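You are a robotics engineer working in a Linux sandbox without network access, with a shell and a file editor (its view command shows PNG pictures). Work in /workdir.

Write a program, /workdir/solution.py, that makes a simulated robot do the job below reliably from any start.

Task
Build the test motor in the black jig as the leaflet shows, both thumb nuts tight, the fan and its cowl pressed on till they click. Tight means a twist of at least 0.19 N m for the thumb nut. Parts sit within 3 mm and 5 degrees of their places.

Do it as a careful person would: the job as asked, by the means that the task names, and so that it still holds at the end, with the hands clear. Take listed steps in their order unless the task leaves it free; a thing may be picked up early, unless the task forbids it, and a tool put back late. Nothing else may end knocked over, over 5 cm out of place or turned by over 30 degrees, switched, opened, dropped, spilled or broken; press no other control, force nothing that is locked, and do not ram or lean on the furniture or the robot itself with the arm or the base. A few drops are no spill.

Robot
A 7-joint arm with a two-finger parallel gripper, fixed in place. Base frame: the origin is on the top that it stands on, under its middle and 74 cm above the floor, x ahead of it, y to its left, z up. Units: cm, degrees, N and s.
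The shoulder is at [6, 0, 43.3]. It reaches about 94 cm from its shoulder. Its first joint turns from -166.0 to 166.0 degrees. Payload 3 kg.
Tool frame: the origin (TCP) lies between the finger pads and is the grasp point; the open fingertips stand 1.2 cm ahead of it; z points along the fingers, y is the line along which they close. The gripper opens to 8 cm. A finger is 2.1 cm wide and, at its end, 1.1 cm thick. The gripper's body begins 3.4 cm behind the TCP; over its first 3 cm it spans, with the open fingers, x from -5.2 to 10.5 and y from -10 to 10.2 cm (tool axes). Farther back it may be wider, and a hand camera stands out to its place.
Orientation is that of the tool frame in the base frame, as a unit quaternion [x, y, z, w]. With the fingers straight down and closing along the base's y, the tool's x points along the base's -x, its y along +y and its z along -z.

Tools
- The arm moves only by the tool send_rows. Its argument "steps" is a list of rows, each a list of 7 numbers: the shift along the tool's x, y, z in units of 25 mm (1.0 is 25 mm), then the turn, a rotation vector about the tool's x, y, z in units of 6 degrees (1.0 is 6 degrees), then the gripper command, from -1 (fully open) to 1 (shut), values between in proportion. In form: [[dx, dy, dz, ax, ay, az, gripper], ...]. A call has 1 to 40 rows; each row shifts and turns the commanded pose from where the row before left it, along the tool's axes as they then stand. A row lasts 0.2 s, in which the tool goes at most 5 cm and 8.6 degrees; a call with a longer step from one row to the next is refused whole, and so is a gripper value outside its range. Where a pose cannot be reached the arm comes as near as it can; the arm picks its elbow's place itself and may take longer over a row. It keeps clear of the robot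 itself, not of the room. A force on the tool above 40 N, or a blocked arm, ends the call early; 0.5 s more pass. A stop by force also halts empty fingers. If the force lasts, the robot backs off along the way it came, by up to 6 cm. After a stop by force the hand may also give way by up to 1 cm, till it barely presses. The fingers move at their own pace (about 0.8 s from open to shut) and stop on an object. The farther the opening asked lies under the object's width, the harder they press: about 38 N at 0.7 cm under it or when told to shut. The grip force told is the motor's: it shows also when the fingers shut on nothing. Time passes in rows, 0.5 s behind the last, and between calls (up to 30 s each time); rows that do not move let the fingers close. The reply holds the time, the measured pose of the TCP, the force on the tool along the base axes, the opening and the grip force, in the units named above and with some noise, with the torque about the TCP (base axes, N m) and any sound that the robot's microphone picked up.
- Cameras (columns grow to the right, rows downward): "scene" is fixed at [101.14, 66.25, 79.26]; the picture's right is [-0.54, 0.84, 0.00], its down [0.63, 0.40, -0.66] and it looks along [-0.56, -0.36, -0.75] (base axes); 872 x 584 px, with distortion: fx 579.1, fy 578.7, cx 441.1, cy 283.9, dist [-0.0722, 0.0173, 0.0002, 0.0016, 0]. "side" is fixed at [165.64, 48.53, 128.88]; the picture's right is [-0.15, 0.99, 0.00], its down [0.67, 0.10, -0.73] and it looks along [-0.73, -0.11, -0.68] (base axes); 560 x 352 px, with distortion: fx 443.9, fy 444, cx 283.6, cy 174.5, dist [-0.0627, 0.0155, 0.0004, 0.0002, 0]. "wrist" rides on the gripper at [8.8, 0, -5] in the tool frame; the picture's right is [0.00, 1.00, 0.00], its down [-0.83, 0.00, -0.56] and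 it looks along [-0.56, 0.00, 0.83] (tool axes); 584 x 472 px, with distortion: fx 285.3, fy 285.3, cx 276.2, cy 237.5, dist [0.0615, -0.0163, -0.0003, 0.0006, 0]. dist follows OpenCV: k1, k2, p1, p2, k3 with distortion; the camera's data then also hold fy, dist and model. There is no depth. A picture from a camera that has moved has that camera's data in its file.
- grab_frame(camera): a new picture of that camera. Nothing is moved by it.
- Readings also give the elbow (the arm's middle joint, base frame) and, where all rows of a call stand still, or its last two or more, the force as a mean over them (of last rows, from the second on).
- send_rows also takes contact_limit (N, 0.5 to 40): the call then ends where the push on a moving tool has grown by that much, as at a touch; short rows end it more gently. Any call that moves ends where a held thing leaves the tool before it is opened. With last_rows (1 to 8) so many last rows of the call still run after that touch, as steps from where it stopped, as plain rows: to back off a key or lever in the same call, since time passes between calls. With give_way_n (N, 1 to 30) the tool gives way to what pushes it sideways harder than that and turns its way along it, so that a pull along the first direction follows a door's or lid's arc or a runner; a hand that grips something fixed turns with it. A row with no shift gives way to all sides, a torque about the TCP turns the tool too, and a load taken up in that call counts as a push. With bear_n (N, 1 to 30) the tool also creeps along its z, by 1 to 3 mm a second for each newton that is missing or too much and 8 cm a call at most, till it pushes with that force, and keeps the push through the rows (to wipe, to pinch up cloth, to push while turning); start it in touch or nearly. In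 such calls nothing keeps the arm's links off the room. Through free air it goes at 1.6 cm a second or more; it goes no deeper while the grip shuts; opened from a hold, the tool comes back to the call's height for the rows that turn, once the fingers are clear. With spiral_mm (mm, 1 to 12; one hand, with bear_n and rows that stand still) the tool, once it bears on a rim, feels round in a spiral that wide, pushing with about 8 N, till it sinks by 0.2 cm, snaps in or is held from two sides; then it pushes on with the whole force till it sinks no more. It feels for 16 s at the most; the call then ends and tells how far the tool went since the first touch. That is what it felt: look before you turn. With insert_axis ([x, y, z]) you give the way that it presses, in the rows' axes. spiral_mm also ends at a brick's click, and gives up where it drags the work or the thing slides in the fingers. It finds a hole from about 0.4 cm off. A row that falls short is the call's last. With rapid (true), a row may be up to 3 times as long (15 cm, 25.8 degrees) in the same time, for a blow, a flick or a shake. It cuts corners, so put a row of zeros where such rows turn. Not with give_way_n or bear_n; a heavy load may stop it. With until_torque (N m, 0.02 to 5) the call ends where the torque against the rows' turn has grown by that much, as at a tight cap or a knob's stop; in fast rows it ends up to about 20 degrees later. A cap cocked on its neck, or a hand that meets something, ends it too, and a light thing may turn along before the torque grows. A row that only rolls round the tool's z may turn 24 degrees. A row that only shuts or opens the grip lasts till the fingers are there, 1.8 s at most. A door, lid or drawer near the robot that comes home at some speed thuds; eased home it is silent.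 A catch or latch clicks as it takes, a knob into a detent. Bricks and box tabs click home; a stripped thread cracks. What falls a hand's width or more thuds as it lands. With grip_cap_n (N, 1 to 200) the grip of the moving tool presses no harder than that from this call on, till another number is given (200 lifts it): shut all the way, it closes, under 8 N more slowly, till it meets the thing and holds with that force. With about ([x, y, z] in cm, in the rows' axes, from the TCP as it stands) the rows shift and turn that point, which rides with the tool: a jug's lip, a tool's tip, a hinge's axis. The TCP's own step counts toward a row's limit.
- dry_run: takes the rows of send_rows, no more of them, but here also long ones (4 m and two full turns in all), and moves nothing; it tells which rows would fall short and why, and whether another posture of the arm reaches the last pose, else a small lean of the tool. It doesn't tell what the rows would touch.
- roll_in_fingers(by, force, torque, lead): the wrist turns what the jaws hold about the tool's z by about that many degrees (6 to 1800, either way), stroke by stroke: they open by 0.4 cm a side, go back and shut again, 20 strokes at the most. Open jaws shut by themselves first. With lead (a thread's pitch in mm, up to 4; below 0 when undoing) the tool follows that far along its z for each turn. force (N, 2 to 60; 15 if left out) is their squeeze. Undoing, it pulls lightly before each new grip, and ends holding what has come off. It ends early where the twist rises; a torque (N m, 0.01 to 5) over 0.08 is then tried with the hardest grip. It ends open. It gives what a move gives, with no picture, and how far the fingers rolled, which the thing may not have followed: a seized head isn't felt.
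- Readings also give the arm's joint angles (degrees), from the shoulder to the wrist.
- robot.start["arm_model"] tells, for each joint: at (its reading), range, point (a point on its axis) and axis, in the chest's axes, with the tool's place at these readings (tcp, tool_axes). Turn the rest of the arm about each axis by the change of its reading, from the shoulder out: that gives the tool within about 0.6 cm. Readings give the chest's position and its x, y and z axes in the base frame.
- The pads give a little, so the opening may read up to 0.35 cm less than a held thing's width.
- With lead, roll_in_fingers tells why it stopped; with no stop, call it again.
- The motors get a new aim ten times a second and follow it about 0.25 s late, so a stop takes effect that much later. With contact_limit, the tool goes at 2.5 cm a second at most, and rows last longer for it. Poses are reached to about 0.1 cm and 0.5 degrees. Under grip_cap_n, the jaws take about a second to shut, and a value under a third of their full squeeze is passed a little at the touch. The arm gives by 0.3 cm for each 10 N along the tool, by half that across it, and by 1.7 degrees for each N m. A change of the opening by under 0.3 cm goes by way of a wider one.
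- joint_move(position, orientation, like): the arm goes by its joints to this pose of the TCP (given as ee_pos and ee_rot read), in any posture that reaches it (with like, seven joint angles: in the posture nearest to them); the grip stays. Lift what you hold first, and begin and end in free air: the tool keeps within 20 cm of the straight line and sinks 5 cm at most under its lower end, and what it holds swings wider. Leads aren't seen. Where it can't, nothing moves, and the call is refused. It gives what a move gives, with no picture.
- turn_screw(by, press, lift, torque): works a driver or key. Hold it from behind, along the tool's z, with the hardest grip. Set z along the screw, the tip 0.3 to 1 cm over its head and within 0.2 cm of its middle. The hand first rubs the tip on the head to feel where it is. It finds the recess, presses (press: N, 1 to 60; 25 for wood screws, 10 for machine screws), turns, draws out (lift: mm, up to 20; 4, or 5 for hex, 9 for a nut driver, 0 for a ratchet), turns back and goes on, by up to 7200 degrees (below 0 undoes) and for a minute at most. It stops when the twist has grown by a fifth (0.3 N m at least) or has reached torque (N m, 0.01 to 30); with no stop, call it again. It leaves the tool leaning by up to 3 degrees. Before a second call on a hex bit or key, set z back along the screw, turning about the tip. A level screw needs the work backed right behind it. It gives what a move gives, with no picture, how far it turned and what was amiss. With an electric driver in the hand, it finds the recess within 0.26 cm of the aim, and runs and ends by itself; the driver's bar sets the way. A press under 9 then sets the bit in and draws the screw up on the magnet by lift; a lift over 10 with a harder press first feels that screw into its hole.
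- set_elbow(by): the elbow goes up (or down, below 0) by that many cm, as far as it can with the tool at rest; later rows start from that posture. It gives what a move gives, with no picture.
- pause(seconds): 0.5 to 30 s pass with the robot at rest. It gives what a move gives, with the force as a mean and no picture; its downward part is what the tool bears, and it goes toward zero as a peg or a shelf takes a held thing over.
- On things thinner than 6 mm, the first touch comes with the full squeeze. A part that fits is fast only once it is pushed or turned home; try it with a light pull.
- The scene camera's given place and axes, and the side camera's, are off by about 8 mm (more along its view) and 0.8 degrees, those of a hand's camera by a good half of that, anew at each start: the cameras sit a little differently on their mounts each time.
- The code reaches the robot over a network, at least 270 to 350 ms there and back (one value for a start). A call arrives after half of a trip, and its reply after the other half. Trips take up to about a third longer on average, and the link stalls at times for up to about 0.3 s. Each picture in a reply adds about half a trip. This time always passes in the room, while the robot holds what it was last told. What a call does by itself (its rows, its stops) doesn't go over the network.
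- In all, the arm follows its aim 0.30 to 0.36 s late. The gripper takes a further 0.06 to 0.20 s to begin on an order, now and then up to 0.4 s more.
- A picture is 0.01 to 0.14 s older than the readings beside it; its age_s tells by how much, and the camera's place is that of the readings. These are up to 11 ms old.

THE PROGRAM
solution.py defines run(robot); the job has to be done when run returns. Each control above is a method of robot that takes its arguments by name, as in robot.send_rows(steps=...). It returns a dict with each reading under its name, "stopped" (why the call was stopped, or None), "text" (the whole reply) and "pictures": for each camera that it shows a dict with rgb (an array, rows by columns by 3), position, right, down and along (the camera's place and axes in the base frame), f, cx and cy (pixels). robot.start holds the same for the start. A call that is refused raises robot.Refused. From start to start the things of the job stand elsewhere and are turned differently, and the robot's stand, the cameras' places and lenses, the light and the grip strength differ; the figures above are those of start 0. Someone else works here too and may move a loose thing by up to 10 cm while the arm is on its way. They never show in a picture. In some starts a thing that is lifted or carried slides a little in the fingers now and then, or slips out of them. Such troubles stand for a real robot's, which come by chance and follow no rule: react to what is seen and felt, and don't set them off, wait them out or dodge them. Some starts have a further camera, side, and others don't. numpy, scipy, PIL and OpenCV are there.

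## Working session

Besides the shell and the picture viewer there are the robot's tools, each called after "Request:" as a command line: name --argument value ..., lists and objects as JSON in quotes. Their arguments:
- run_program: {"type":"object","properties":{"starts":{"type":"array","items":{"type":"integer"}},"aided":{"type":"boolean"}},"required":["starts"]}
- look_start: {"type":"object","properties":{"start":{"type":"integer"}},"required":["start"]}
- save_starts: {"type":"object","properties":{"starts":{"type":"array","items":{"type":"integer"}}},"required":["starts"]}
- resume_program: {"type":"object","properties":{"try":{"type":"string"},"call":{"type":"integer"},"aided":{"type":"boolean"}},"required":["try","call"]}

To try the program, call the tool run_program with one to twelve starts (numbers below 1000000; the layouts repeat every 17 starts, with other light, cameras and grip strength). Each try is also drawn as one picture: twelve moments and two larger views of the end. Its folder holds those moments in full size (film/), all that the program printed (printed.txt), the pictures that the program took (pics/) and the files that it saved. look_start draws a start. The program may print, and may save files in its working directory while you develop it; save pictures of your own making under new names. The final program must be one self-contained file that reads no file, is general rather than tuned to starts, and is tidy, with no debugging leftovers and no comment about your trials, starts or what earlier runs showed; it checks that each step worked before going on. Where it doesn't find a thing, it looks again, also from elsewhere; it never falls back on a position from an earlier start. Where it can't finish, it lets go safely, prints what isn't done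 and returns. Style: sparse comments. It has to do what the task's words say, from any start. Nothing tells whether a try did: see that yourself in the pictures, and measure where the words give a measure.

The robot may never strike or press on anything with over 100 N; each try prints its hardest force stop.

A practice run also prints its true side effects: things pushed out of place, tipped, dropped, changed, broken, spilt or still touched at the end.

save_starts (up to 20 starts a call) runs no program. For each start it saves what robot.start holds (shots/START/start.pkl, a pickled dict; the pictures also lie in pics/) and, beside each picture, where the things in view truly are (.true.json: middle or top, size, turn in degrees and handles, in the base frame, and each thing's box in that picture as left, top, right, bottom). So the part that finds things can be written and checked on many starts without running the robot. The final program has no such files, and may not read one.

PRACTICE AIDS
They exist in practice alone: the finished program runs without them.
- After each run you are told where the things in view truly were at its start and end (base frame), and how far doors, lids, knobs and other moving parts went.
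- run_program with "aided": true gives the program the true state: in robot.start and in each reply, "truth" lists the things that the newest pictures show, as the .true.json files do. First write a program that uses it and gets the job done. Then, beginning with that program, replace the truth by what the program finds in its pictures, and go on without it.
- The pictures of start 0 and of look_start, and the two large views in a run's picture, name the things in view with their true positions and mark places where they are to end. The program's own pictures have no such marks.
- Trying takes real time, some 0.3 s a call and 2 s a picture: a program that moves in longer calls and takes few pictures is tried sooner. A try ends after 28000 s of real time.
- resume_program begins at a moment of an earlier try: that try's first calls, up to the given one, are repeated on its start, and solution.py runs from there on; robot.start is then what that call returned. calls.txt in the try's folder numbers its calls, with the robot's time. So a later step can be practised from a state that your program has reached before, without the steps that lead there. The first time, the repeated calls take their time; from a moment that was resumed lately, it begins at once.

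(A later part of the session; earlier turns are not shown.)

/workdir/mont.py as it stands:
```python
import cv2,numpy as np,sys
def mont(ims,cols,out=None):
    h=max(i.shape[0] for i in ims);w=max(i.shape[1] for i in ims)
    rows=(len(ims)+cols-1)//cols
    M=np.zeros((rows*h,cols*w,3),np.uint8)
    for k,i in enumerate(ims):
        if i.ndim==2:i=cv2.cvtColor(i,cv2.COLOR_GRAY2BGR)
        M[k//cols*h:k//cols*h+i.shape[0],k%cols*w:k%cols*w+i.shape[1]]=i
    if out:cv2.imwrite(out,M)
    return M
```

```bash
cd /workdir; cat src/e_plan.py src/b_shapes.py
```

```text
# ---------------------------------------------------------------- planning grasps

ANY_HEADING, END_FACES = range(0, 360, 10), ()
ANY_LEAN = 0, -15, 15, -30, 30, -42, 42, -52, -58
RIGHTING_LEANS = -52, -58, -42, 30, 42, -30, 15, -15
REVERSIBLE = "bearing", "stator", "housing"

# The tilt from which a part that is let go still falls upright.
TIPPING = {"front shield": 30, "bearing": 50, "stator": 30, "rotor": 1, "housing": 30, "rear shield": 60, "nut": 12, "fan": 62, "cowl": 42}

# Where a part is gripped (x and z on it), its width there, the hand's headings against its long axis, the height that the
# fingertips stay over, the hand's lean, how far the jaws are off centre and off square, and how much wider they open.
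# The first grip is the one to mount a part with; the others serve to move it.
Grip = namedtuple("Grip", "x z width headings floor lean aside skew spare", defaults=[0, 0, 0, 0, 1.5])
EAR_GRIP = Grip(4.3, 1.4, 2.4, (0, 180))
GRIPS = {
    "front shield": [Grip(STUD, 7.1, 1.1, (90, 270)), Grip(STUD, 7.1, 1.1, (0, 45, 65, 115, 135, 180, 225, 245, 295, 315))],
    "bearing": [Grip(0, 1.45, 2.6, ANY_HEADING)],
    "stator": [Grip(0, 5.0, 4.6, ANY_HEADING)],
    "rotor": [Grip(0, 9.4, 1.0, ANY_HEADING)],
    "housing": [Grip(0, 6.5, 5.6, ANY_HEADING)],
    "rear shield": [Grip(0, 1.6, 5.7, (0, 180)), Grip(0, 1.6, 5.7, (20, 38, 142, 160, 200, 218, 322, 340)), EAR_GRIP],
    "nut": [Grip(0, 2.7, 2.5, ANY_HEADING)],
    "fan": [Grip(0, 2.25, 1.6, ANY_HEADING, 0.8)],
    "cowl": [Grip(0, 2.3, 5.7, ANY_HEADING)],
}
RIGHTING_GRIPS = {
    "front shield": [Grip(STUD, 6.2, 1.1, ANY_HEADING), Grip(STUD, 4.0, 1.1, ANY_HEADING)],
    "bearing": [Grip(0, 0.9, 2.6, ANY_HEADING), Grip(-0.8, 0.6, 1.2, END_FACES)],
    "stator": [Grip(0, 4.0, 4.6, ANY_HEADING), Grip(0.7, 2.5, 5.0, END_FACES)],
    "rotor": [Grip(0, 9.2, 1.0, ANY_HEADING), Grip(0, 6.0, 3.1, ANY_HEADING), Grip(0, 2.2, 1.0, ANY_HEADING)],
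    "housing": [Grip(0, 5.6, 5.6, ANY_HEADING), Grip(1.3, 3.1, 6.2, END_FACES)],
    "rear shield": [EAR_GRIP, Grip(0, 0.8, 5.7, (0, 180))],
    "nut": [Grip(0, 2.6, 2.5, ANY_HEADING), Grip(-0.8, 1.5, 3.0, END_FACES)],
    "fan": [Grip(0, 0.6, 4.2, ANY_HEADING)],
    "cowl": [Grip(0, 2.0, 5.7, ANY_HEADING), Grip(1.3, 1.5, 3.0, END_FACES)],
}


def end_over_end(shape):
    return frame(2 * shape.middle, turn((180, 0, 0)))


def jaw_lines(part, grip):
    """Points and level directions along which the jaws may close on a part, each with the way its top then points."""
    if grip.headings is END_FACES:
        lines = [(carry(part.pose, vec((0, 0, grip.z)))[0], side * part.pose[:3, 2], UP) for side in (-1, 1)]
    else:
        poses = [part.pose] + [part.pose @ end_over_end(part.shape)] * (part.kind in REVERSIBLE and not part.standing)
        lines = [(carry(pose, vec((end, 0, grip.z)))[0], pose[:3, :3] @ level(angle + 90), pose[:3, 2])
                 for pose, end, angle in product(poses, {grip.x, -grip.x}, grip.headings)]
    return [line for line in lines if abs(line[1][2]) < (0.25 if grip.headings is END_FACES else 0.1)]


def hand_poses(part, grip):
    """Poses of the hand at a part that keep its body clear of it; at a lying part, those that come from its top end."""
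    sin, cos = abs(np.sin(np.radians(grip.lean))), np.cos(np.radians(grip.lean))
    depth = 1.2 * cos + 1.05 * sin
    lowest = grip.floor + depth + (0.35 if part.kind == "bearing" and sin > 0.6 else 0.22)
    back = grip.aside - np.sign(grip.lean) * max(1.2 * sin - 1.05 * cos, 0)
    poses = []
    for point, jaws, top in jaw_lines(part, grip):
        yaw = heading(jaws) - 90 + grip.skew
        height = max(point[2] + (depth + grip.x) * (grip.headings is END_FACES), lowest)
        pose = hand_at(vec(*point[:2], height) + back * level(yaw), yaw, grip.lean)
        inwards = grip.x != EAR_GRIP.x or pose[:2, 2] @ (part.middle - point)[:2] > -0.1
        if inwards and (abs(grip.lean) < 40 or pose[:2, 2] @ top[:2] < 0.1):
            poses.append([shifted(pose, -retreat * pose[:3, 2]) for retreat in ((0,) if part.standing else (0, 0.3, 0.55, 0.8))])
    if not poses:
        return []
    clear = (gaps([part], carry(np.array(poses), HAND[:, :3]), 6.5) - HAND[:, 3]).min(-1) > 0.1
    return [depths[fits.argmax()] for depths, fits in zip(poses, clear) if fits.any()]


def in_fingers(kind, held):
    """Of the poses in the hand that look alike, the one with the part's top to the wrist and its y along the jaws."""
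    if kind in REVERSIBLE and held[2, 2] > 0:
        held = held @ end_over_end(SHAPES[kind])
    return held if SHAPES[kind].period else held @ upright(0, 0, 0, heading(held[1, :3]) - 90)


def rests(kind, held):
    """Ways to put a held part down at the origin so that it comes to rest upright or, failing that, lying."""
    body = np.vstack([HAND, balls(finger_points(4))])
    turns = [np.eye(3)] + [hand_at(UP, 0, lean)[:3, :3] @ held[:3, :3] for lean in sorted(range(-80, 81, 2), key=abs)]
    for aim in (tilt_of(look.rest) for look in LOOKS[kind]):
        last = -np.inf
        for rotation in sorted(turns, key=lambda rotation: abs(tilt_of(rotation) - aim) // 2):
            off = abs(tilt_of(rotation) - aim)
            if last + 7 < off <= (30 if aim else TIPPING[kind]):
                rest = frame(-UP * (SHAPES[kind].lines[:, :3] @ rotation[2]).min() * (aim + off > 0), rotation)
                if (carry(rest @ inverse(held), body[:, :3])[:, 2] - body[:, 3]).min() > 0.15:
                    last = off
                    yield rest


class Reach:
    """A pose of the hand at a part, with a straight way out of it."""

    def __init__(self, arm, part, pose, way, opening, skip):
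        self.pose, self.way, self.opening = pose, way, opening
        self.above, self.held = shifted(pose, way), inverse(pose) @ part.pose
        self.joints = arm.postures([shifted(pose, way * share) for share in (0, 0.3, 0.6, 1)])
        self.gap = -np.inf
        if self.joints is not None:
            self.gap = arm.clearance(self.joints, opening, (part, *skip), NO_LOAD).min()
        for failed in part.mishaps:
            if norm((failed @ inverse(self.held))[:3, 3]) < 0.4 and norm(rotvec(failed[:3, :3].T @ self.held[:3, :3])) < 14:
                self.gap = min(self.gap, 1.5) - 0.85


def ways_out(part, pose, opening):
    """Straight moves that take the open fingers clear of a part: up, or backwards for a leaning hand."""
    directions = [UP]
    if pose[2, 2] > -0.8:
        back = -pose[:3, 2] * (1, 1, 0) / norm(pose[:2, 2])
        directions += [0.6 * UP + 0.8 * back, 0.2 * UP + 0.98 * back]
    between = carry(pose, shell((-1.05, -opening / 2 - 1, -3), (1.05, opening / 2 + 1, 1.2)))
    for direction in directions:
        lengths = np.arange(2, 14, 0.25)
        clear = gaps([part], between + lengths[:, None, None] * direction).min(1) > 1.5
        yield direction * lengths[clear.argmax()]


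def best_reach(arm, part, poses, opening, skip=(), enough=1.5):
    """Of some poses of the hand at a part, the one with the most room and the easiest posture; or None."""
    free = arm.hand_clearance(np.reshape(poses, (-1, 4, 4)), opening, (part, *skip), NO_LOAD) > 0
    options = [(pose, arm.posture(pose)) for pose in compress(poses, free)]
    options = [(pose, joints) for pose, joints in options if joints is not None]
    if not options:
        return None
    joints = np.array([joints for _, joints in options])
    roll = (arm.kinematics.low[6] + arm.kinematics.high[6]) / 2
    strains = 2e-3 * (abs(joints[:, 2]) + abs(joints[:, 4]) / 2 + abs(joints[:, 6] - roll) / 3)
    spaces = arm.clearance(joints, opening, (part, *skip), NO_LOAD)
    merits = np.where(spaces > 0, np.minimum(spaces, enough) - strains, -np.inf)
    best, best_merit = None, -np.inf
    for index in np.argsort(-merits):
        for way in ways_out(part, options[index][0], opening) if merits[index] > best_merit + 0.05 else ():
            reach = Reach(arm, part, options[index][0], way, opening, skip)
            merit = min(reach.gap, enough) - strains[index] - 0.03 * norm(way[:2])
            if reach.gap > 0 and merit > best_merit + 0.05:
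                best, best_merit = reach, merit
    return best


def plan_grasp(arm, part, grips, good=0.7, skip=()):
    """The first of the grips with a good gap round it, or else the roomiest; None if there is none."""
    best = None
    for grip in grips:
        width = max(min(grip.width + abs(grip.skew) / 16, 2 * part.shape.reach), grip.width)
        reach = best_reach(arm, part, hand_poses(part, grip), min(width + grip.spare, 8), skip)
        if reach and (not best or reach.gap > best.gap + 0.05):
            best, best.grip = reach, grip
        if best and best.gap > good:
            break
    return best


def righting_grips(part):
    """The grips that can stand a tumbled part up or, if none can, turn it much of the way."""
    grips, tilt = [], tilt_of(part.pose)
    for lean, grip in product(RIGHTING_LEANS, RIGHTING_GRIPS[part.kind]):
        for pose in hand_poses(part, grip._replace(lean=lean))[:1]:
            rest = next(rests(part.kind, in_fingers(part.kind, inverse(pose) @ part.pose)), part.pose)
            grips.append((tilt_of(rest), grip._replace(lean=lean)))
    return [grip for end, grip in grips if end <= TIPPING[part.kind]] or [grip for end, grip in grips if end < tilt - 30]


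def any_grip(part):
    """The grips that serve to move a part as it is now, the best first."""
    grips = [grip._replace(lean=lean) for lean in ANY_LEAN for grip in (GRIPS if part.standing else RIGHTING_GRIPS)[part.kind]]
    steep = [grip for grip in grips if abs(grip.lean) < 40]
    grips += [grip._replace(aside=aside) for grip in steep for aside in (-0.55, 0.55) if aside * grip.lean <= 0]
    if part.standing:
        return grips
    steep = [grip for grip in grips if abs(grip.lean) < 40 and grip.width < 5 and 1 < tilt_of(part.pose) < 170]
    return righting_grips(part) + grips + [grip._replace(skew=skew) for skew in (20, -20, 40, -40) for grip in steep
                                           if abs(skew) * part.shape.reach < 130]


def room(reach):
    return reach.gap if reach else 0.0


Sweep = namedtuple("Sweep", "merit poses joints end")
FREEING = 10


def plan_sweep(arm, part, rake, held):
    """The best way to push a part into the open with the far ear of the rear shield, held so; or None."""
    load = carry(held, rake.shape.lines[::3, :3])
    gripped_end = np.sign(inverse(held)[0, 3])
    others = arm.obstacles((part, rake))
    lengths = np.arange(0, 21.0)
    sweeps = []
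    for yaw, side in product(range(0, 360, 10), (-1, 1)):
        push, back = level(yaw + 90) * side, level(yaw) * gripped_end
        places = part.middle * (1, 1, 0) + lengths[:, None] * push
        radius = norm((carry(part.pose, part.shape.lines[:, :3]) - places[0])[:, :2]).max()
        start = raised(upright(*places[0], yaw) @ upright(4.4 * gripped_end, -side * (1.9 + radius)), 0.2) @ inverse(held)
        way_in = [shifted(start, back * distance + UP * height) for distance, height in ((9, 2), (6, 1.7), (3, 1.4), (0, 1.1), (0, 0))]
        joints = arm.postures(way_in)
        if joints is None or arm.clearance(joints, EAR_GRIP.width, (rake,), load).min() < 0.25:
            continue
        clear = np.minimum(gaps(others, places + UP), inside_bench(arm.bench, places) - 2) - radius
        openness = np.minimum(gaps(others, places + 8 * UP), gaps(others, places + UP) - radius + 1).clip(max=5)
        q, gap = joints[-1], arm.clearance(joints, EAR_GRIP.width, (part, rake), load).min()
        for length, place, spare, merit in list(zip(lengths, places, clear, openness))[1:]:
            end = shifted(start, push * (length + 0.7))
            q = arm.posture(end, q)
            if q is None or spare < min(clear[0], 0.4):
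                break
            gap = min(gap, arm.clearance(q, EAR_GRIP.width, (part, rake), load)[0])
            if gap < 0.25:
                break
            if length > 2:
                poses = [way_in[0], *way_in[-2:], end, shifted(end, -push), shifted(end, 0.8 * UP - push)]
                sweeps.append(Sweep(merit + 2 * min(gap, 0.8) - 0.08 * length, poses, joints[0], place))
    here, best = part.pose, None
    for sweep in sorted(sweeps, key=lambda sweep: -sweep.merit)[:12]:
        part.pose = shifted(here, sweep.end - carry(here, part.shape.middle[None])[0] * (1, 1, 0))
        sweep = sweep._replace(merit=sweep.merit + 10 * min(room(plan_grasp(arm, part, any_grip(part), skip=(rake,))), 0.7))
        best = max(best or sweep, sweep, key=lambda sweep: sweep.merit)
        if best.merit > FREEING:
            break
    part.pose = here
    return best


@contextmanager
def without(things):
    """Plans as if some things were gone."""
    poses = [thing.pose for thing in things]
    for thing in things:
        thing.pose = None
    try:
        yield
    finally:
        for thing, pose in zip(things, poses):
            thing.pose = pose


def both_ends(*items):
    return [(*item[:-1], side * item[-1]) for item in items for side in (-1, 1)]


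def mirrored(*boxes):
    return [np.sort(np.array(box) * (sx, sy, 1), 0) for box in boxes for sx in (-1, 1)
            for sy in ((-1, 1) if box[0][1] > 0 else (1,))]


def fourfold(*points):
    return np.array([(sx * x, sy * y, z) for x, y, z in points for sx in (-1, 1) for sy in (-1, 1)])


STUD = 4.6
SHAPES = {
    "jig": Shape(
        boxes=[((-7.5, -3.5, 0), (7.5, 3.5, 3))], circles=[(0.8, 3)], period=180,
        spots=[("yellow", fourfold((6.25, 0.6, 3.6), (6.25, 1.6, 3.6), (5.1, 1.7, 3.6), (4.1, 1.7, 3.6))),
               ("grey", fourfold((2, 1, 3), (2, 2.8, 3), (6, 2.9, 3)))]),
    "block": Shape(
        boxes=[((-2.2, -2.2, 0), (2.2, 2.2, 3.5))] + mirrored(((2.2, -1.1, 0), (4.4, 1.1, 0.4))), circles=[(0.6, 3.5)], period=180,
        spots=[("black", ring(1.9, 3.3), ring(1.9, 0.3)), ("not black", ring(5, 2)),
               ("black", fourfold((1.9, 1.9, 3.3), (4, 0.7, 0.4)))]),
    "leaflet": Shape(
        boxes=[((-21, 0, 0), (21, 0.1, 29.7))], period=360, rest=frame((0, 0, 0.6), turn((-30, 0, 0))),
        spots=[("white", [(x, 0, z) for x in np.linspace(-19, 19, 9) for z in np.linspace(2, 28, 6)]),
               ("edge", [(x, 0, z) for x in np.linspace(-20, 20, 9) for z in (0, 29.7)],
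                [(x, 0, z) for x in (-21, 21) for z in range(3, 28, 4)])]),
    "front shield": Shape(
        tubes=[(0.62, 1.4, 0, 0.75), (1.4, 2.84, 0, 1.0), (1.4, 1.6, 1.0, 1.25)]
        + both_ends((0, 0.55, 1.0, 7.2, STUD), (0, 0.3, 7.2, 9.4, STUD)),
        boxes=mirrored(((2.5, -1.2, 0), (5.7, 1.2, 1.0))), period=180,
        spots=[("pale", ring(2.3, 1)), ("not pale", ring(3.8, 0.5)), ("pale", fourfold((3.5, 0.8, 1), (5.3, 0.8, 1)))]),
    "bearing": Shape(
        tubes=[(0.58, 1.27, 0.03, 1.18)], circles=[(0.78, 1.2), (1.08, 1.2)],
        spots=[("orange", ring(0.9, 1.2)), ("not orange", ring(2, 1.2))]),
    "stator": Shape(
        tubes=[(1.78, 2.28, 0.6, 4.38), (1.8, 2.2, 4.38, 4.96), (1.8, 2.15, 0.04, 0.6)],
        spots=[("copper", ring(2, 4.8)), ("dark", ring(0.7, 4.6))]),
    "rotor": Shape(
        tubes=[(0, 0.5, 0, 10), (0, 1.54, 4.0, 6.8), (0, 0.74, 3.2, 7.62), (0, 0.33, 10, 11.22)],
        spots=[("grey", ring(1.15, 6.85)), ("edge", ring(1.55, 6.85), ring(0.6, 7.65, 4), ring(0.35, 11.3, 4)),
               ("not black", ring(2.4, 5.4))]),
    "housing": Shape(tubes=[(2.4, 2.8, 0, 6.2)], spots=[("blue", ring(2.6, 6), ring(2.6, 3))]),
    "rear shield": Shape(
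        tubes=[(0.62, 2.85, 0.3, 1.3), (2.2, 2.5, 1.3, 1.6)],
        boxes=mirrored(((2.5, -1.2, 0.3), (5.7, 1.2, 1.28))), period=180,
        circles=both_ends((0.37, 1.28, STUD), (0.37, 0.28, STUD)) + [(1.3, 0), (2.35, 0)],
        spots=[("pale", ring(1.8, 1.3)), ("not pale", ring(3.8, 0.8)), ("pale", fourfold((3.5, 0.8, 1.3), (5.3, 0.8, 1.3))),
               ("smooth", ring(1.4, 1.3))]),
    "nut": Shape(
        tubes=[(0.37, 1.22, 2.06, 2.97), (0.37, 0.8, 0, 2.06)],
        spots=[("yellow", ring(0.85, 2.7), ring(0.5, 0.8, 4)), ("not yellow", ring(2.2, 2))]),
    "fan": Shape(
        tubes=[(0.37, 0.8, 0.2, 2), (0.37, 2.1, 0, 0.2)],
        spots=[("grey", ring(1.7, 0.3), ring(0.58, 2, 4)), ("not grey", ring(2.8, 0.3))]),
    "cowl": Shape(
        tubes=[(2.6, 2.84, 0, 2.96), (0, 2.6, 2.84, 2.96)], circles=product((0.66, 1.06, 1.32, 1.68, 1.95, 2.3), (2.8, 3)),
        spots=[("black", ring(2.5, 2.8), ring(2.5, 0.3)), ("not black", ring(3.7, 1.5)), ("edge", ring(1.5, 3), ring(2.4, 3))]),
}
SHAPES.update({
    "jig fittings": Shape(boxes=mirrored(((5.7, -2.1, 3), (6.7, 2.1, 3.7)), ((3.6, 1.25, 3), (5.7, 2.1, 3.7)),
                                         ((7.5, -1.4, 0), (10.5, 1.4, 0.6)))),
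    "stand": Shape(boxes=[((-20, -12.9, 6.7), (14.65, 21.7, 10.25)), ((-20, 11.5, 10), (-9, 22.5, 120))],
                   tubes=[(0, 10.8, 0, 7), (0, 8.5, 10, 48, 6), (0, 10, 10, 24, -2)]),
    "open fingertips": Shape(strokes=[vec(*ends) * (1, side, 1) for side in (-1, 1) for ends in (
        ((-1.24, 4.25, -0.4), (-1.24, 4.9, -0.41)), ((-1.1, 4.11, -0.31), (-1.1, 4.1, 0.17)), ((0.3, 4.3, 1.17), (0.3, 5.15, 1.18)),
        ((0.81, 5.01, -0.53), (0.77, 5.02, 0.47)), ((-1.1, 4.98, -0.46), (0.6, 4.97, -0.47)))]),
    "leaflet room": Shape(boxes=[((-22, -1, -2), (22, 20, 30.7))]),
    "motor": Shape(tubes=[(0, 2.9, 3, 13)] + both_ends((0, 1.25, 3, 14.2, STUD))),
    "wall": Shape(boxes=[((-70, 45, 0), (70, 55, 110))]),
    "unseen": Shape(boxes=[((-50, -18, 0), (50, 32, 11.5))]),
})

# The ways a dropped part may lie, the colour that is absent round it, and those it shows from any side, from its heart outwards.
Tumble = namedtuple("Tumble", "rotations absent spots")
TUMBLES = {
    "front shield": Tumble([(107, 0, 0)], "metal", [
        ("metal", ring(0.6, 0.2)), ("metal", fourfold(*((STUD, 0.3, z) for z in (2.5, 4, 5.5, 7, 8.5))),
                                    list(product((-5.2, -3.4, 3.4, 5.2), (1.2,), (0, 1))), list(product((-1, 1), (2.65,), (0, 1))))]),
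    "bearing": Tumble([(0, 90, 0)], "orange", [("edge", ring(0.9, 0.6)), ("edge", ring(1.25, 0.1), ring(1.25, 1.1))]),
    "stator": Tumble([(0, 90, 0)], "black", [("black", ring(1.4, 2), ring(1.4, 3)), ("copper", ring(1, 0.3), ring(1, 4.7))]),
    "rotor": Tumble([(0, 90, 0)], "black", [
        ("grey", ring(1, 5), ring(1, 5.8)), ("edge", *(ring(0.4, z, 4) for z in (0.5, 2, 8.5, 10)))]),
    "housing": Tumble([(0, 90, 0)], "blue", [("blue", ring(2, 3.1)), ("blue", ring(2.4, 0.6), ring(2.4, 5.6))]),
    "rear shield": Tumble([(0, 180, 0)], "pale", [
        ("pale", ring(1.8, 0.8)), ("pale", fourfold((3.5, 0.8, 0.8), (5.3, 0.8, 0.8))), ("edge", ring(1.3, 0))]),
    "nut": Tumble([(0, 78, 0), (0, 180, 0)], "yellow", [("yellow", ring(0.55, 1.5)), ("yellow", ring(0.85, 2.5), ring(0.55, 0.5))]),
    "fan": Tumble([(0, 138, 0), (0, 180, 0)], "grey", [("grey", ring(0.6, 0.8)), ("grey", ring(1.7, 0.1))]),
    "cowl": Tumble([(0, 90, 0), (0, 180, 0)], "black", [("black", ring(2.5, 1.5)), ("black", ring(2.5, 0.4), ring(2.5, 2.6))]),
}


def tumbled(shape, tumble, rotation):
    """The shape as it shows when it lies turned."""
    look = copy(shape)
    points = (shape.lines[:, :3] - shape.middle) @ rotation.T
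    look.period = shape.period if abs(rotation[2, 2]) > 0.999 else 360
    heart, *outer = ((colour, np.vstack(spots)) for colour, *spots in tumble.spots)
    sides, core = ring(1, 0), heart[1].mean(0)
    look.rest = frame(-rotation @ core * (1, 1, 0) - UP * (shape.lines[:, :3] @ rotation[2]).min(), rotation)
    tight = sides * ((points @ sides.T).max(0) + 0.9)[:, None]
    wide = sides * (norm(shape.lines[:, :3] - core).max() + 0.5)
    look.spots = [heart, ("not " + tumble.absent, wide @ rotation + core),
                  *outer, ("not " + tumble.absent, tight @ rotation + shape.middle)]
    return look


LOOKS = {kind: [SHAPES[kind]] + [tumbled(SHAPES[kind], tumble, turn(rotation)) for rotation in tumble.rotations]
         for kind, tumble in TUMBLES.items()}


class Thing:
    def __init__(self, kind, pose=None, loose=False):
        self.kind, self.shape, self.pose, self.loose = kind, SHAPES[kind], pose, loose
        self.mishaps = []

    @property
    def standing(self):
        return tilt_of(self.pose) < 10

    @property
    def middle(self):
        return carry(self.pose, self.shape.middle[None])[0]

    def local(self, points):
        return (points - self.pose[:3, 3]) @ self.pose[:3, :3]


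def gaps(things, points, far=12.0, hollow=False):
    """The distance of each point from the nearest of the things, up to far."""
    gap = np.full(points.shape[:-1], far)
    for thing in things:
        near = norm(points - thing.middle) < thing.shape.reach + far
        if near.any():
            gap[near] = np.minimum(gap[near], thing.shape.gap(thing.local(points[near]), hollow))
    return gap
```

```bash
cd /workdir; cat src/b_see.py src/b_fit.py src/b_find.py
```

```text
# ---------------------------------------------------------------- pictures

# Lowest and highest warmth, greenness and lightness, as logarithms against the mat's.
COLOURS = {
    "mat": ((-0.15, -0.08, -9), (0.15, 0.2, 0.7)),
    "pale": ((0.0, -0.3, -0.6), (0.3, -0.115, 9)),
    "grey": ((-0.15, -0.35, -9), (0.2, -0.1, 9)),
    "dark": ((-0.2, -0.45, -9), (1.5, 0.1, -0.7)),
    "black": ((-0.15, -0.35, -9), (0.2, -0.1, -0.05)),
    "white": ((-0.05, -0.3, 0.25), (0.35, -0.13, 9)),
    "blue": ((-9, -0.1, -9), (-0.55, 0.4, 9)),
    "yellow": ((0.3, -0.1, -9), (9, 0.6, 9)),
    "copper": ((0.4, -0.3, -9), (9, -0.08, 9)),
    "orange": ((0.3, -9, -9), (9, -0.22, 9)),
}
COLOUR_BLUR = 0.12, 0.045, 0.35
VIVID = "blue", "yellow", "copper", "orange"


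def strength(change, brightness):
    return np.clip(change / brightness / 0.12 - 0.3, 0, 1)


class View:
    """A picture with the pose of its camera (x right, y down, z ahead)."""

    def __init__(self, picture):
        self.smooth = cv2.GaussianBlur(np.array(picture["rgb"], np.float32, order="C"), (0, 0), 0.6)
        axes = np.array([picture["right"], picture["down"], picture["along"]], float).T
        self.pose = frame(picture["position"], turn(rotvec(axes)))
        self.focal = vec(picture["f"], picture.get("fy", picture["f"]))
        self.centre = vec(picture["cx"], picture["cy"])
        self.dist = vec(*picture.get("dist", [0] * 5))
        self.size = vec(*self.smooth.shape[1::-1])
        self.free = np.full(self.smooth.shape[:2], 255, np.uint8)
        self.hand = None

    @property
    def eye(self):
        return self.pose[:3, 3]

    def project(self, points, pose=None):
        pose = self.pose if pose is None else pose
        local = (points - pose[:3, 3]) @ pose[:3, :3]
        x, y = np.moveaxis(np.clip(local[..., :2] / np.maximum(local[..., 2:], 1e-3), -1.7, 1.7), -1, 0)
        k1, k2, p1, p2, k3 = self.dist
        r = x * x + y * y
        bend = 1 + r * (k1 + r * (k2 + r * k3))
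        return np.stack([x * bend + 2 * p1 * x * y + p2 * (r + 2 * x * x),
                         y * bend + 2 * p2 * x * y + p1 * (r + 2 * y * y)], -1) * self.focal + self.centre

    def rays(self, pixels):
        lens = vec((self.focal[0], 0, self.centre[0]), (0, self.focal[1], self.centre[1]), (0, 0, 1))
        flat = cv2.undistortPoints(np.array(pixels, float).reshape(-1, 1, 2), lens, self.dist)[:, 0]
        return np.c_[flat, np.ones(len(flat))] @ self.pose[:3, :3].T

    def on_level(self, pixels, height):
        rays = self.rays(pixels)
        return self.eye + rays * (height - self.eye[2]) / rays[:, 2:]

    def shows(self, pixels):
        column, row = np.moveaxis(np.clip(pixels, 0, self.size - 1).astype(int), -1, 0)
        return ((pixels > 3) & (pixels < self.size - 4)).all(-1) & (self.free[row, column] > 0)

    @staticmethod
    def sample(pixels, image):
        count = pixels.size // 2
        grid = np.resize(pixels.astype(np.float32), (count // 256 + 1, 256, 2))
        values = cv2.remap(image, grid, None, cv2.INTER_LINEAR, borderMode=cv2.BORDER_REPLICATE)
        return values.reshape(-1, *image.shape[2:])[:count].reshape(pixels.shape[:-1] + image.shape[2:])

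    @cached_property
    def maps(self):
        """For each colour, how well each pixel fits it, from 0 to 255."""
        red, green, blue = np.moveaxis(np.log(self.smooth + 6), -1, 0)
        tones = np.array([red - blue, green - (red + blue) / 2, (red + green + blue) / 3])
        plain = np.vstack([tones[:, (abs(tones[0]) < 0.3) & (green > 4)].T[::7], (0, 0.2, 4.7)])
        mat = plain[plain[:, 1] >= 0.72 * np.percentile(plain[:, 1], 95)]
        tones -= np.median(mat, 0).astype(np.float32)[:, None, None]
        tones[1] -= 0.12 * np.clip(-1.4 - tones[2], 0, 1)  # the darkest places count as grey
        maps = {}
        for name, limits in COLOURS.items():
            beyond = [np.maximum(low - tone, tone - high) / blur for tone, low, high, blur in zip(tones, *limits, COLOUR_BLUR)]
            maps[name] = np.clip(1 - np.max(beyond, 0), 0, 1)
        change = np.hypot(*(norm(np.gradient(self.smooth, axis=axis)) for axis in (0, 1)))
        edge = cv2.dilate(strength(change, norm(self.smooth) + 25), np.ones((3, 3)))
        maps.update(edge=edge, metal=np.maximum(edge, 0.8 * maps["pale"]), smooth=1 - 0.6 * edge)
        return {name: (255 * shares).astype(np.uint8) for name, shares in maps.items()}

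    def colour(self, name, pixels):
        """How well pixels fit a colour, from 0 to 1."""
        if name.startswith("not "):
            return np.maximum(self.colour("mat", pixels), 1 - self.colour(name[4:], pixels))
        return self.sample(pixels, self.maps[name]) / np.float32(255)

    def heights(self, things):
        """For each pixel, the top of the small things that cover it."""
        tops = np.full(self.free.shape, -1, np.float32)
        blocks = [carry(thing.pose, block) for thing in things if thing.shape.reach < 12 for block in thing.shape.hulls]
        for block in sorted(blocks, key=lambda block: block[:, 2].max()):
            if ((block - self.eye) @ self.pose[:3, 2]).min() > 1:
                cv2.fillConvexPoly(tops, cv2.convexHull(self.project(block).astype(np.int32)), block[:, 2].max())
        return cv2.dilate(tops, np.ones((7, 7)))

    def crossings(self, points, tangents, reach):
        """Scans across an edge at each point: its pixel, its normal, and the change and level of colour on the way."""
        pixels = self.project(points)
        along = self.project(points + 0.01 * tangents) - pixels
        along /= norm(along)[:, None] + 1e-9
        across = along[:, ::-1] * (-1, 1)
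        line = pixels[:, None] + np.arange(-reach - 0.5, reach + 0.6, 0.25)[:, None] * across[:, None]
        colours = sum(self.sample(line + k * along[:, None], self.smooth) for k in (-1, 0, 1)) / 3
        return pixels, across, norm(colours[:, 4:] - colours[:, :-4]), norm(colours[:, 2:-2]) + 25


# ---------------------------------------------------------------- shapes

def ring(radius, z, count=8):
    return np.array([level(angle) * radius + UP * z for angle in np.arange(count) * 360 / count])


def box_gap(points, low, high):
    out = np.maximum(low - points, points - high)
    return norm(np.maximum(out, 0)) + np.minimum(out.max(-1), 0)


class Shape:
    """Tubes (inner and outer radius, foot, top, x), boxes (two corners), drawn circles (radius, z, x) and strokes (two ends).

    Spots are pairs of a colour and the points where it shows."""

    def __init__(self, tubes=(), boxes=(), circles=(), strokes=(), spots=(), period=0, rest=np.eye(4)):
        self.spots = [(colour, np.vstack(points)) for colour, *points in spots]
        self.period, self.rest = period, rest
        self.tubes = np.array([(*tube, 0)[:5] for tube in tubes], float).reshape(-1, 5)
        self.boxes = np.array(boxes, float).reshape(-1, 2, 3)
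        circles = [(*circle, 0)[:3] for circle in circles]
        for inner, outer, foot, top, x in self.tubes:
            circles += [(r, z, x) for r in (inner, outer) for z in (foot, top) if r > 0]
        lines = [self.line(start, (end - start) / norm(end - start), norm(end - start), 0.1) for start, end in strokes]
        for radius, z, x in circles:
            angle = np.linspace(0, 2 * np.pi, int(14 + 14 * radius), endpoint=False)
            cos, sin = np.cos(angle), np.sin(angle)
            lines.append(np.c_[x + radius * cos, radius * sin, 0 * cos + z, -sin, cos, 0 * cos])
        for corners in self.boxes:
            for axis in range(3):
                for side in range(4):
                    start = corners[np.insert([side % 2, side // 2], axis, 0), range(3)]
                    lines.append(self.line(start, np.eye(3)[axis], corners[1, axis] - corners[0, axis]))
        self.lines = np.vstack(lines)
        self.hulls = [np.array(list(product(*corners.T))) for corners in self.boxes]
        self.hulls += [np.vstack([ring(outer, foot), ring(outer, top)]) + (x, 0, 0) for _, outer, foot, top, x in self.tubes]
        self.radius = norm(self.lines[:, :2]).max()
        self.height = self.lines[:, 2].max()
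        self.middle = (self.lines[:, :3].min(0) + self.lines[:, :3].max(0)) / 2
        self.reach = norm(self.lines[:, :3] - self.middle).max()

    @staticmethod
    def line(start, direction, length, step=0.3):
        count = int(length / step)
        steps = (np.arange(count) + 0.5) * length / max(count, 1)
        return np.c_[start + steps[:, None] * direction, np.tile(direction, (count, 1))]

    def blocks(self, eye, points, skin=0.03):
        """Which points it hides from the eye, both in its own frame."""
        ray = points - eye
        ray[abs(ray) < 1e-9] = 1e-9
        hidden = np.zeros(len(points), bool)
        for inner, outer, foot, top, x in self.tubes:
            ends = (vec(foot - skin / 3, top - skin)[:, None] - eye[2]) / ray[:, 2]
            first, last = np.clip(ends.min(0), 0, 1), np.clip(ends.max(0), 0, 1)
            start, flat = eye[:2] - (x, 0), ray[:, :2]
            nearest = np.clip(-flat @ start / (flat ** 2).sum(1), first, last)
            radii = norm(start + np.array([nearest, first, last])[..., None] * flat)
            hidden |= (last > first) & (radii[0] < outer - skin) & (radii[1:].max(0) > inner + skin * (inner > 0))
        for low, high in self.boxes:
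            ends = (np.array([low + skin, high - skin])[:, None] - eye) / ray
            hidden |= np.maximum(ends.min(0).max(1), 0) < np.minimum(ends.max(0).min(1), 1)
        return hidden

    def gap(self, points, hollow=False):
        """The distance of points in its own frame from it, with the tubes taken as solid unless asked."""
        gaps = [box_gap(points, low, high) for low, high in self.boxes]
        for inner, outer, foot, top, x in self.tubes:
            flat = np.stack([np.hypot(points[..., 0] - x, points[..., 1]), points[..., 2]], -1)
            gaps.append(box_gap(flat, (inner * hollow or -outer, foot), (outer, top)))
        return np.min(gaps, 0)

    def outline(self, eye):
        """Points and tangents of the edges that the eye sees, in its own frame."""
        lines = [self.lines]
        for _, outer, foot, top, x in self.tubes:
            towards = eye - (x, 0, 0)
            if norm(towards[:2]) > outer + 0.5:
                spread = np.degrees(np.arccos(outer / norm(towards[:2])))
                lines += [self.line(level(heading(towards) + side * spread) * outer + (x, 0, foot), UP, top - foot)
                          for side in (-1, 1)]
        lines = np.vstack(lines)
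        return lines[~self.blocks(eye, lines[:, :3])]


# ---------------------------------------------------------------- fitting shapes to edges

def nudged(pose, change):
    return pose @ frame(change[:3], turn(change[3:6]))


def behind(things, eye, points):
    hidden = np.zeros(len(points), bool)
    rays = (points - eye) / norm(points - eye)[:, None]
    for thing in things:
        middle = thing.middle - eye
        near = middle @ middle - (rays @ middle) ** 2 < thing.shape.reach ** 2
        if near.any():
            hidden[near] |= thing.shape.blocks(thing.local(eye), thing.local(points[near]))
    return hidden


def visible_edges(shape, pose, view, hidden):
    lines = shape.outline(carry(inverse(pose), view.eye[None])[0])
    points = carry(pose, lines[:, :3])
    return lines[view.shows(view.project(points)) & ~behind(hidden, view.eye, points)]


def nearest_edges(change, brightness, reach):
    """For each scan, how far off its clearest edge lies in pixels, and how clear that is."""
    left, middle, right = change[:, :-2], change[:, 1:-1], change[:, 2:]
    steps = np.arange(-reach + 0.25, reach - 0.2, 0.25)
    middle_peaks = middle * ((middle >= left) & (middle > right))
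    pick = np.arange(len(change)), (middle_peaks / brightness[:, 1:-1] * np.exp(-0.85 * (steps / reach) ** 2)).argmax(1)
    bend = np.minimum(left[pick] - 2 * middle[pick] + right[pick], -1e-6)
    offset = steps[pick[1]] + 0.25 * np.clip(0.5 * (left[pick] - right[pick]) / bend, -1, 1)
    return offset, strength(middle_peaks[pick], brightness[:, 1:-1][pick])


def best_trial(slope, change, brightness, reach):
    """Of many moves within the slack, the one that puts the most points on edges."""
    trials = np.random.default_rng(0).uniform(-1, 1, (min(30 ** len(slope), 3000), len(slope)))
    merit = np.tanh(change / brightness / 0.2)
    merit = np.pad(merit, ((0, 0), (1, 1)), constant_values=merit.mean())
    index = np.clip((trials @ slope + reach) * 4 + 1.5, 0, merit.shape[1] - 1).astype(int)
    return trials[merit[np.arange(len(merit)), index].mean(1).argmax()]


def fit(shape, pose, views, slack, hidden=(), reaches=(12, 3, 2, 1.5), mount_slack=0, rest=None):
    """Moves a shape, within slack along and about the axes it has before rest, till it lies on the pictures' edges.

    Gives the pose, the share of the edges that were found, and the change of the camera on its mount."""
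    rest = shape.rest if rest is None else rest
    scale = np.r_[slack, np.zeros(6) + mount_slack]
    free, cameras = np.flatnonzero(scale), [view.pose for view in views]
    x = np.zeros(12)

    def placed(x):
        return nudged(pose @ inverse(rest), x * scale) @ rest

    def moved(x):
        place, mount = placed(x), nudged(np.eye(4), (x * scale)[6:])
        seen = [view.project(carry(place, lines[:, :3]), camera @ mount) for view, camera, lines in zip(views, cameras, edges)]
        return dot(np.vstack(seen) - pixels, normals)

    for reach in reaches:
        place = placed(x)
        edges = [visible_edges(shape, place, view, hidden) for view in views]
        if sum(map(len, edges)) < 12:
            return pose, 0.0, np.eye(4)
        scans = [view.crossings(carry(place, lines[:, :3]), lines[:, 3:] @ place[:3, :3].T, reach)
                 for view, lines in zip(views, edges)]
        pixels, normals, change, brightness = map(np.vstack, zip(*scans))
        slope = np.array([moved(x + 1e-3 * np.eye(12)[i]) / 1e-3 for i in free])
        offset, weight = nearest_edges(change, brightness, reach)
        if reach > 8:
            x[free] += best_trial(slope, change, brightness, reach)
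            continue
        step = np.zeros(len(free))
        for _ in range(6):
            trust = weight / (1 + ((step @ slope - offset) / (0.25 * reach)) ** 2)
            step = np.linalg.solve(slope * trust @ slope.T + np.eye(len(free)), slope @ (trust * offset) - x[free])
        x[free] += step
        for view, camera in zip(views, cameras):
            view.pose = nudged(camera, (x * scale)[6:])
    support = np.mean(weight * (abs(moved(x) - offset) < 0.8))
    return placed(x), support, nudged(np.eye(4), (x * scale)[6:])


def refit(shape, pose, views, slack, hidden, reaches, rest=None):
    """A fit that also tries starts beyond its slack, for as long as they do better; gives the pose and its support."""
    rest = shape.rest if rest is None else rest
    hops = [sign * 1.4 * hop for hop in np.diag(slack) for sign in (-1, 1) if hop.max() > 0.4]
    best = fit(shape, pose, views, slack, hidden, reaches, rest=rest)
    for bases in ([pose, best[0]], None, None):
        starts = [nudged(base @ inverse(rest), hop) @ rest for hop in hops for base in bases or best[:1]]
        other = max((fit(shape, start, views, slack, hidden, reaches, rest=rest) for start in starts), key=lambda found: found[1])
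        if other[1] < best[1] + 0.05:
            break
        best = other
    return best[:2]


# ---------------------------------------------------------------- searching

def likeness(shape, poses, views, hidden=(), groups=None):
    """For each pose, how well the pictures show the shape's colours there; with three, the worst is left out.

    A dull colour counts for little where a known thing can account for it."""
    middles = carry(poses, shape.spots[0][1].mean(0)[None])[:, 0]
    scores = np.full((len(views), len(poses)), np.nan)
    for score, view in zip(scores, views):
        seen = np.flatnonzero(view.shows(view.project(middles)))
        seen = seen[~behind(hidden, view.eye, middles[seen])]
        score[seen], tops = 1, view.heights(hidden if len(seen) else ())
        for colour, points in shape.spots[:groups]:
            seen = seen[score[seen] > 0.02]
            points = carry(poses[seen], points)
            pixels = view.project(points)
            shares, known = view.colour(colour, pixels), view.sample(pixels, tops) > points[..., 2] - 0.2
            if colour.startswith("not "):
                shares = np.maximum(shares, known)
                shares = 0.3 + np.minimum(shares, np.roll(shares, points.shape[1] // 2, 1))
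            elif colour not in VIVID:
                shares = shares * (1 - 0.65 * known)
            score[seen] *= np.minimum(shares.mean(1), 1)
    count = np.isfinite(scores).sum(0)
    worst = np.where(count > 2, np.nan_to_num(scores, nan=1).min(0, initial=1), 0)
    return (np.nansum(scores, 0) - worst) / (count - (count > 2) + 0.3)


def grid(middle, length, width, step):
    """Places on the bench round a pose."""
    x, y = np.meshgrid(*(np.arange(-side / 2, side / 2 + 1e-6, step) for side in (length, width)))
    return carry(middle, np.c_[x.ravel(), y.ravel(), 0 * x.ravel()])


def spread(places, yaws, rest=np.eye(4)):
    poses = np.tile([upright(0, 0, 0, yaw) @ rest for yaw in yaws], (len(places), 1, 1, 1))
    poses[..., :3, 3] += places[:, None]
    return poses.reshape(-1, 4, 4)


def peaks(poses, scores, count, apart=3.0):
    found = []
    while len(found) < count and len(scores) and scores.max() > 0.05:
        found.append(poses[scores.argmax()])
        others = norm(poses[:, :2, 3] - found[-1][:2, 3]) > apart
        poses, scores = poses[others], scores[others]
    return found


def facing(views, point, hidden=()):
    """The views that show a point, the nearest first."""
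    views = [view for view in views if view.shows(view.project(point)) and not behind(hidden, view.eye, point[None])[0]]
    return sorted(views, key=lambda view: norm(view.eye - point))


Match = namedtuple("Match", "merit pose shape")
NO_MATCH = Match(0.0, None, None)


def best_match(matches):
    """The best of some matches; in doubt a thing is taken to stand."""
    return max(matches, key=lambda match: match.merit and match.merit * (1.3 if tilt_of(match.pose) < 10 else 1), default=NO_MATCH)


def judge(shape, pose, support, views, hidden):
    """A match whose merit counts its edges, its colours and how little it runs into the bench or other things."""
    points = carry(pose, shape.lines[:, :3])
    clash = np.mean(np.minimum(gaps(hidden, points, 1.0, True), points[:, 2] + 0.1) < -0.3)
    return Match(support * likeness(shape, pose[None], views, hidden)[0] * max(1 - 3 * clash, 0), pose, shape)


def search(shape, places, views, hidden=(), count=5, yaws=None):
    """The best match for a shape that rests on one of the places."""
    if yaws is None:
        rough = likeness(shape, spread(places, [0], shape.rest), views, hidden, groups=2)
        places = places[np.argsort(-rough)[:min(1200, (rough > 0.08).sum())]]
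        yaws = np.arange(0, shape.period or 1, 10)
    poses, found = spread(places, yaws, shape.rest), []
    for pose in peaks(poses, likeness(shape, poses, views, hidden), count):
        near = facing(views, carry(pose, shape.middle[None])[0], hidden)[:4]
        pose, support, _ = fit(shape, pose, near, (0.8, 0.8, 0, 0, 0, 8 * (len(yaws) > 1)), hidden, (12, 2, 1.5))
        found.append(judge(shape, pose, support, near, hidden))
    return best_match(found)


def loosened(match, views, hidden, propped):
    """A match after a wider fit; if propped, it may also rise and lean, but only onto another thing."""
    shape = match.shape
    centred = shifted(shape.rest, -carry(shape.rest, shape.middle[None])[0])
    turns = 9 * ((abs(shape.rest[:3, 2]) < 0.99) | bool(len(shape.boxes)))
    slack = vec(0.7, 0.7, 0.7, *turns) * (1, 1, propped, propped, propped, 1)
    pose, support = refit(shape, match.pose, views, slack, hidden, (24, 10, 3, 2, 1.5), centred)
    if propped and gaps(hidden, carry(pose, shape.lines[:, :3])).min() > 0.5:
        return NO_MATCH
    return judge(shape, pose, support, views, hidden)
```

```bash
cd /workdir; cat t69.py; echo ------; cat t68.py; echo -----; cat dev.py; cat lg.sh summ.sh; ls runs | tail -30; df -h /workdir | tail -1
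```

```text
from dev import *
import dev
data=pickle.load(open('fing.pkl','rb'));R=[]
ray=vec(8.7,0,-5.1);ray/=norm(ray);perp=vec(-ray[2],0,ray[0])
for run,d in data.items():
    V=[loadv(f'runs/{run}/v{n:03d}.pkl',d['mount']) for n in range(1,19) if pickle.load(open(f'runs/{run}/v{n:03d}.pkl','rb'))['camera']=='wrist'][:16]
    class S:pass
    s=S();s.mount=d['mount'];t=time.time()
    _f=fit
    def fit2(*a,**k):
        global sup
        r=_f(*a,**k);sup=r[1];return r
    dev.fit=fit2;Sight.align_fingertips(s,V);dev.fit=_f
    sh=(s.mount@inverse(d['mount']))[:3,3];b=vec(-d['x'],d['y'],-d['z'])
    R.append((sup,-sh@perp,b@perp,-sh[1],b[1],time.time()-t))
R=np.array(R);print(R[:,0].min(),R[:,5].mean(),'perp',R[:,2].std(),(R[:,1]-R[:,2]).std(),(R[:,1]-R[:,2]).mean(),'y',R[:,4].std(),(R[:,3]-R[:,4]).std(),(R[:,3]-R[:,4]).mean())
------
from dev import *
data=pickle.load(open('fing.pkl','rb'))
S=np.array([[(-1.05,4.25,-.36),(-1.05,4.9,-.36)],[(-1.05,4.15,-.28),(-1.05,4.15,.2)],[(.5,4.3,1.2),(.5,5.15,1.2)],[(1.05,4.96,-.5),(1.05,5.0,.5)],[(-.9,5.04,-.33),(.8,4.86,-.63)]])
def shape(S):
    sh=Shape(circles=[(1,0)]);L=[]
    for a,b in np.vstack([S,S*(1,-1,1)]):
        n=int(norm(b-a)/.08);L.append(np.c_[np.linspace(a,b,n),np.tile((b-a)/norm(b-a),(n,1))])
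    sh.lines=np.vstack(L);sh.seg=np.concatenate([[i]*len(l) for i,l in enumerate(L)]);return sh
V={}
for run,d in data.items():v=View(d['pic']);v.pose=d['mount'];v.rgb=d['pic']['rgb'];V[run]=v
bias=np.array([(-d['x'],d['y'],-d['z']) for d in data.values()])
for it in range(4):
    sh=shape(S);T=[];obs=[]
    for run,v in V.items():
        P,s,_=fit(sh,np.eye(4),[v],(.25,.25,.25,0,0,0),(),(12,4,2,1.5));T.append((*P[:3,3],s))
        px,nr,ch,br=v.crossings(carry(P,sh.lines[:,:3]),sh.lines[:,3:],3);o,w=nearest_edges(ch,br,3);obs.append((v,P,px+o[:,None]*nr,nr,w))
    T=np.array(T);print('it',it,'sup',T[:,3].min(),T[:,3].mean(),'sd bias',bias.std(0),'resid',(T[:,:3]-bias).std(0),'mean',(T[:,:3]-bias).mean(0))
    S0=S.copy();m=(T[:,:3]-bias).mean(0)*(1,0,1)
    def res(x):
        Sx=x.reshape(S.shape);full=np.vstack([Sx,Sx*(1,-1,1)]);pts=np.vstack([np.linspace(a,b,(sh.seg==i).sum()) for i,(a,b) in enumerate(full)])
        return np.r_[np.concatenate([dot(v.project(carry(P,pts))-u,nr)*w for v,P,u,nr,w in obs]),(Sx-S0).ravel()*30]
    S=least_squares(res,S.ravel(),loss='soft_l1',f_scale=.3).x.reshape(S.shape)+m
print(S.round(2).tolist());print(np.c_[T,bias].round(2))
ray=vec(8.7,0,-5.1);ray/=norm(ray);perp=vec(ray[2],0,-ray[0]);print('perp',(bias@perp).std(),((T[:,:3]-bias)@perp).std(),'along',(bias@ray).std(),((T[:,:3]-bias)@ray).std())
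-----
import pickle,glob,json,time,os
for _f in ('a_base','b_see','b_shapes','b_fit','b_find','c_kin','d_room','e_plan','f_sight','g_job'):exec(open(f'/workdir/src/{_f}.py').read())
from mont import mont
np.set_printoptions(precision=3,suppress=True,linewidth=170)
NOM=frame((8.6,0,-5.07),np.array([[0,1,0],[-.8266,0,-.5628],[-.5628,0,.8266]]).T)
def nudge(T,x):return T@frame(x[:3],turn(x[3:6]))
def loadv(f,mount=NOM):
    d=pickle.load(open(f,'rb'));v=View(d['pic']);v.rgb=d['pic']['rgb'];v.hand=d['pose'];v.given=v.pose;v.pose=v.hand@mount;v.truth=d.get('truth');v.name=os.path.basename(f)[:-4]
    for s in(1,-1):
        F=finger_points(d['w']);F=F[F[:,1]*s>0];F=np.vstack([F,F-(0,0,2)])
        cv2.fillConvexPoly(v.free,cv2.convexHull(v.project(carry(v.hand,F)).astype(np.int32)),0)
    v.free=cv2.erode(v.free,np.ones((13,13)))
    return v
def over(v,P,size=420,c=None,r=None):
    u=v.project(P)
    if c is None: c=(u.max(0)+u.min(0))/2;r=(u.max(0)-u.min(0)).max()/2*1.15
    s=size/2/r
    im=cv2.warpAffine(np.ascontiguousarray(v.rgb[...,::-1]),np.array([[-s,0,size/2+s*c[0]],[0,-s,size/2+s*c[1]]]),(size,size),flags=cv2.INTER_CUBIC)
    im=(255*(im/255)**.7).astype(np.uint8)
    for w in (c-u)*s+size/2: cv2.circle(im,(int(w[0]*16),int(w[1]*16)),14,(255,0,255),-1,cv2.LINE_AA,4)
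    return im

def rundir(s):return glob.glob(f'/workdir/runs/01[67]_start{s}')[0]
def truth(s):return json.load(open(f'/workdir/shots/{s}/pics/000_scene.true.json'))['things']
NAMES=['front shield','bearing','stator','rotor','bearing','housing','rear shield','nut','nut','fan','cowl']
LAY=[s for s in range(17) if s!=15]
def bench(s,J):
    c=np.array([t['centre'] for t in truth(s)[:11]]);return J@upright(0,0,0,180*(carry(inverse(J),c)[:,1].mean()<0))

LONG={'front shield':'front end shield','bearing':'ball bearing','stator':'wound stator','rotor':'motor rotor','housing':'housing ring','rear shield':'rear end shield','nut':'thumb nut','fan':'cooling fan','cowl':'fan cowl'}
def loadr(run,n):
    f=f'/workdir/runs/{run}/v{n:03d}.pkl';d=pickle.load(open(f,'rb'))
    v=loadv(f,d['mount']) if d['camera']=='wrist' else View(d['pic']);v.d=d;v.rgb=d['pic']['rgb'];v.truth=d['truth'];v.things=[Thing(*t) for t in d['things']];v.name=f'{run}/{n}'
    return v
def truepose(v,kind,near):
    t=min([t for t in v.truth if t['name']==LONG[kind]],key=lambda t:norm(vec(*t['centre'])-near))
    return upright(*t['centre'][:2],(t['foot_top_z'][0]+t['centre'][2]-SHAPES[kind].height/2)/2,t['yaw'])
def outl(v,kind,P,size=420,**k):
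    S=SHAPES[kind];return over(v,carry(P,S.outline(carry(inverse(P),v.eye[None])[0])[:,:3]),size,**k)
def jobfrom(run,n):
    import geo
    v=loadr(run,n)
    class R:pass
    r=R();r.start={**geo.start(0),**pickle.load(open('/workdir/armstart.pkl','rb'))}
    j=Job(r);a=j.arm;a.things[:]=v.things;j.parts=v.things[:11];B=[t for t in v.things if t.kind=='jig'][0].pose
    j.sight.jig=[t for t in v.things if t.kind.startswith('jig')];j.sight.unseen=[t for t in v.things if t.kind=='unseen'][0];j.sight.leaflet=[t for t in v.things if t.kind=='leaflet room'][0]
    j.sight.stand=[t for t in v.things if t.kind=='stand'][0];j.base=j.sight.bench=a.bench=B;j.sight.mount=v.d['mount'];a.pose=a.measured=v.d['pose'];a.joints=v.d.get('joints',a.posture(a.pose));a.width=v.d['w']
    j.motor=sorted([p for p in j.parts if not p.loose],key=lambda p:p.kind!='front shield')
    if v.d['held']:j.part=[p for p in j.parts if p.pose is None][0];j.taken=v.d['held'][1];j.hold(j.taken);j.width=a.width
    return j,v
#!/bin/bash
# lg.sh RUN FROMCALL TOCALL
awk -v a=$2 -v b=$3 '{if(match($0,/#[0-9]+/))c=substr($0,RSTART+1,RLENGTH-1)+0} c>=a&&c<=b' runs/$1/log.txt | grep -v "search v\|recognise\|!! [a-z_]* Failed\|!! [a-z_]* Slipped\|examine\|bring_out\|^ *\[set_down\|^ *\[find_ag\|w [0-9.]* *stops so\|stopped in row\|roll_in\|fit sup\|\[inspect\|\[fetch" | sed 's/ stops so far.*//; s/change(tool)//; s/ [0-9]*s real//; s/  */ /g; s/foot \[[^]]*\]//' | cut -c1-150
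#!/bin/bash
# one line per start: inserts, troubles
for d in runs/$1_start*; do echo -n "${d#runs/}: "; grep -h "insert\|PRINT\|\[find_again\|\[unscrew\|\[rake\|thud\|crack\|refused j\|END\|Traceback" $d/log.txt | sed 's/ off .*//; s/ *insert True height / /; s/ *insert False height / F/; s/.*refused j.*/R/; s/.*\(thud\|crack\).*/\1/; s/\[find_again\] #/?/; s/PRINT Trying again://; s/ *[0-9]*s real//; s/  */ /g' | tr '\n' ';' | cut -c1-${2:-600}; echo; done
028_start59
028_start61
028_start64
028_start67
029_start69
029_start70
029_start72
029_start73
029_start76
029_start79
029_start80
029_start82
030_start100
030_start107
030_start110
030_start85
030_start87
030_start90
030_start91
030_start93
030_start94
034_start107
034_start113
034_start114
034_start116
034_start117
034_start118
034_start120
034_start122
034_start94
/dev/vda        252G   11G   71G  13% /
```

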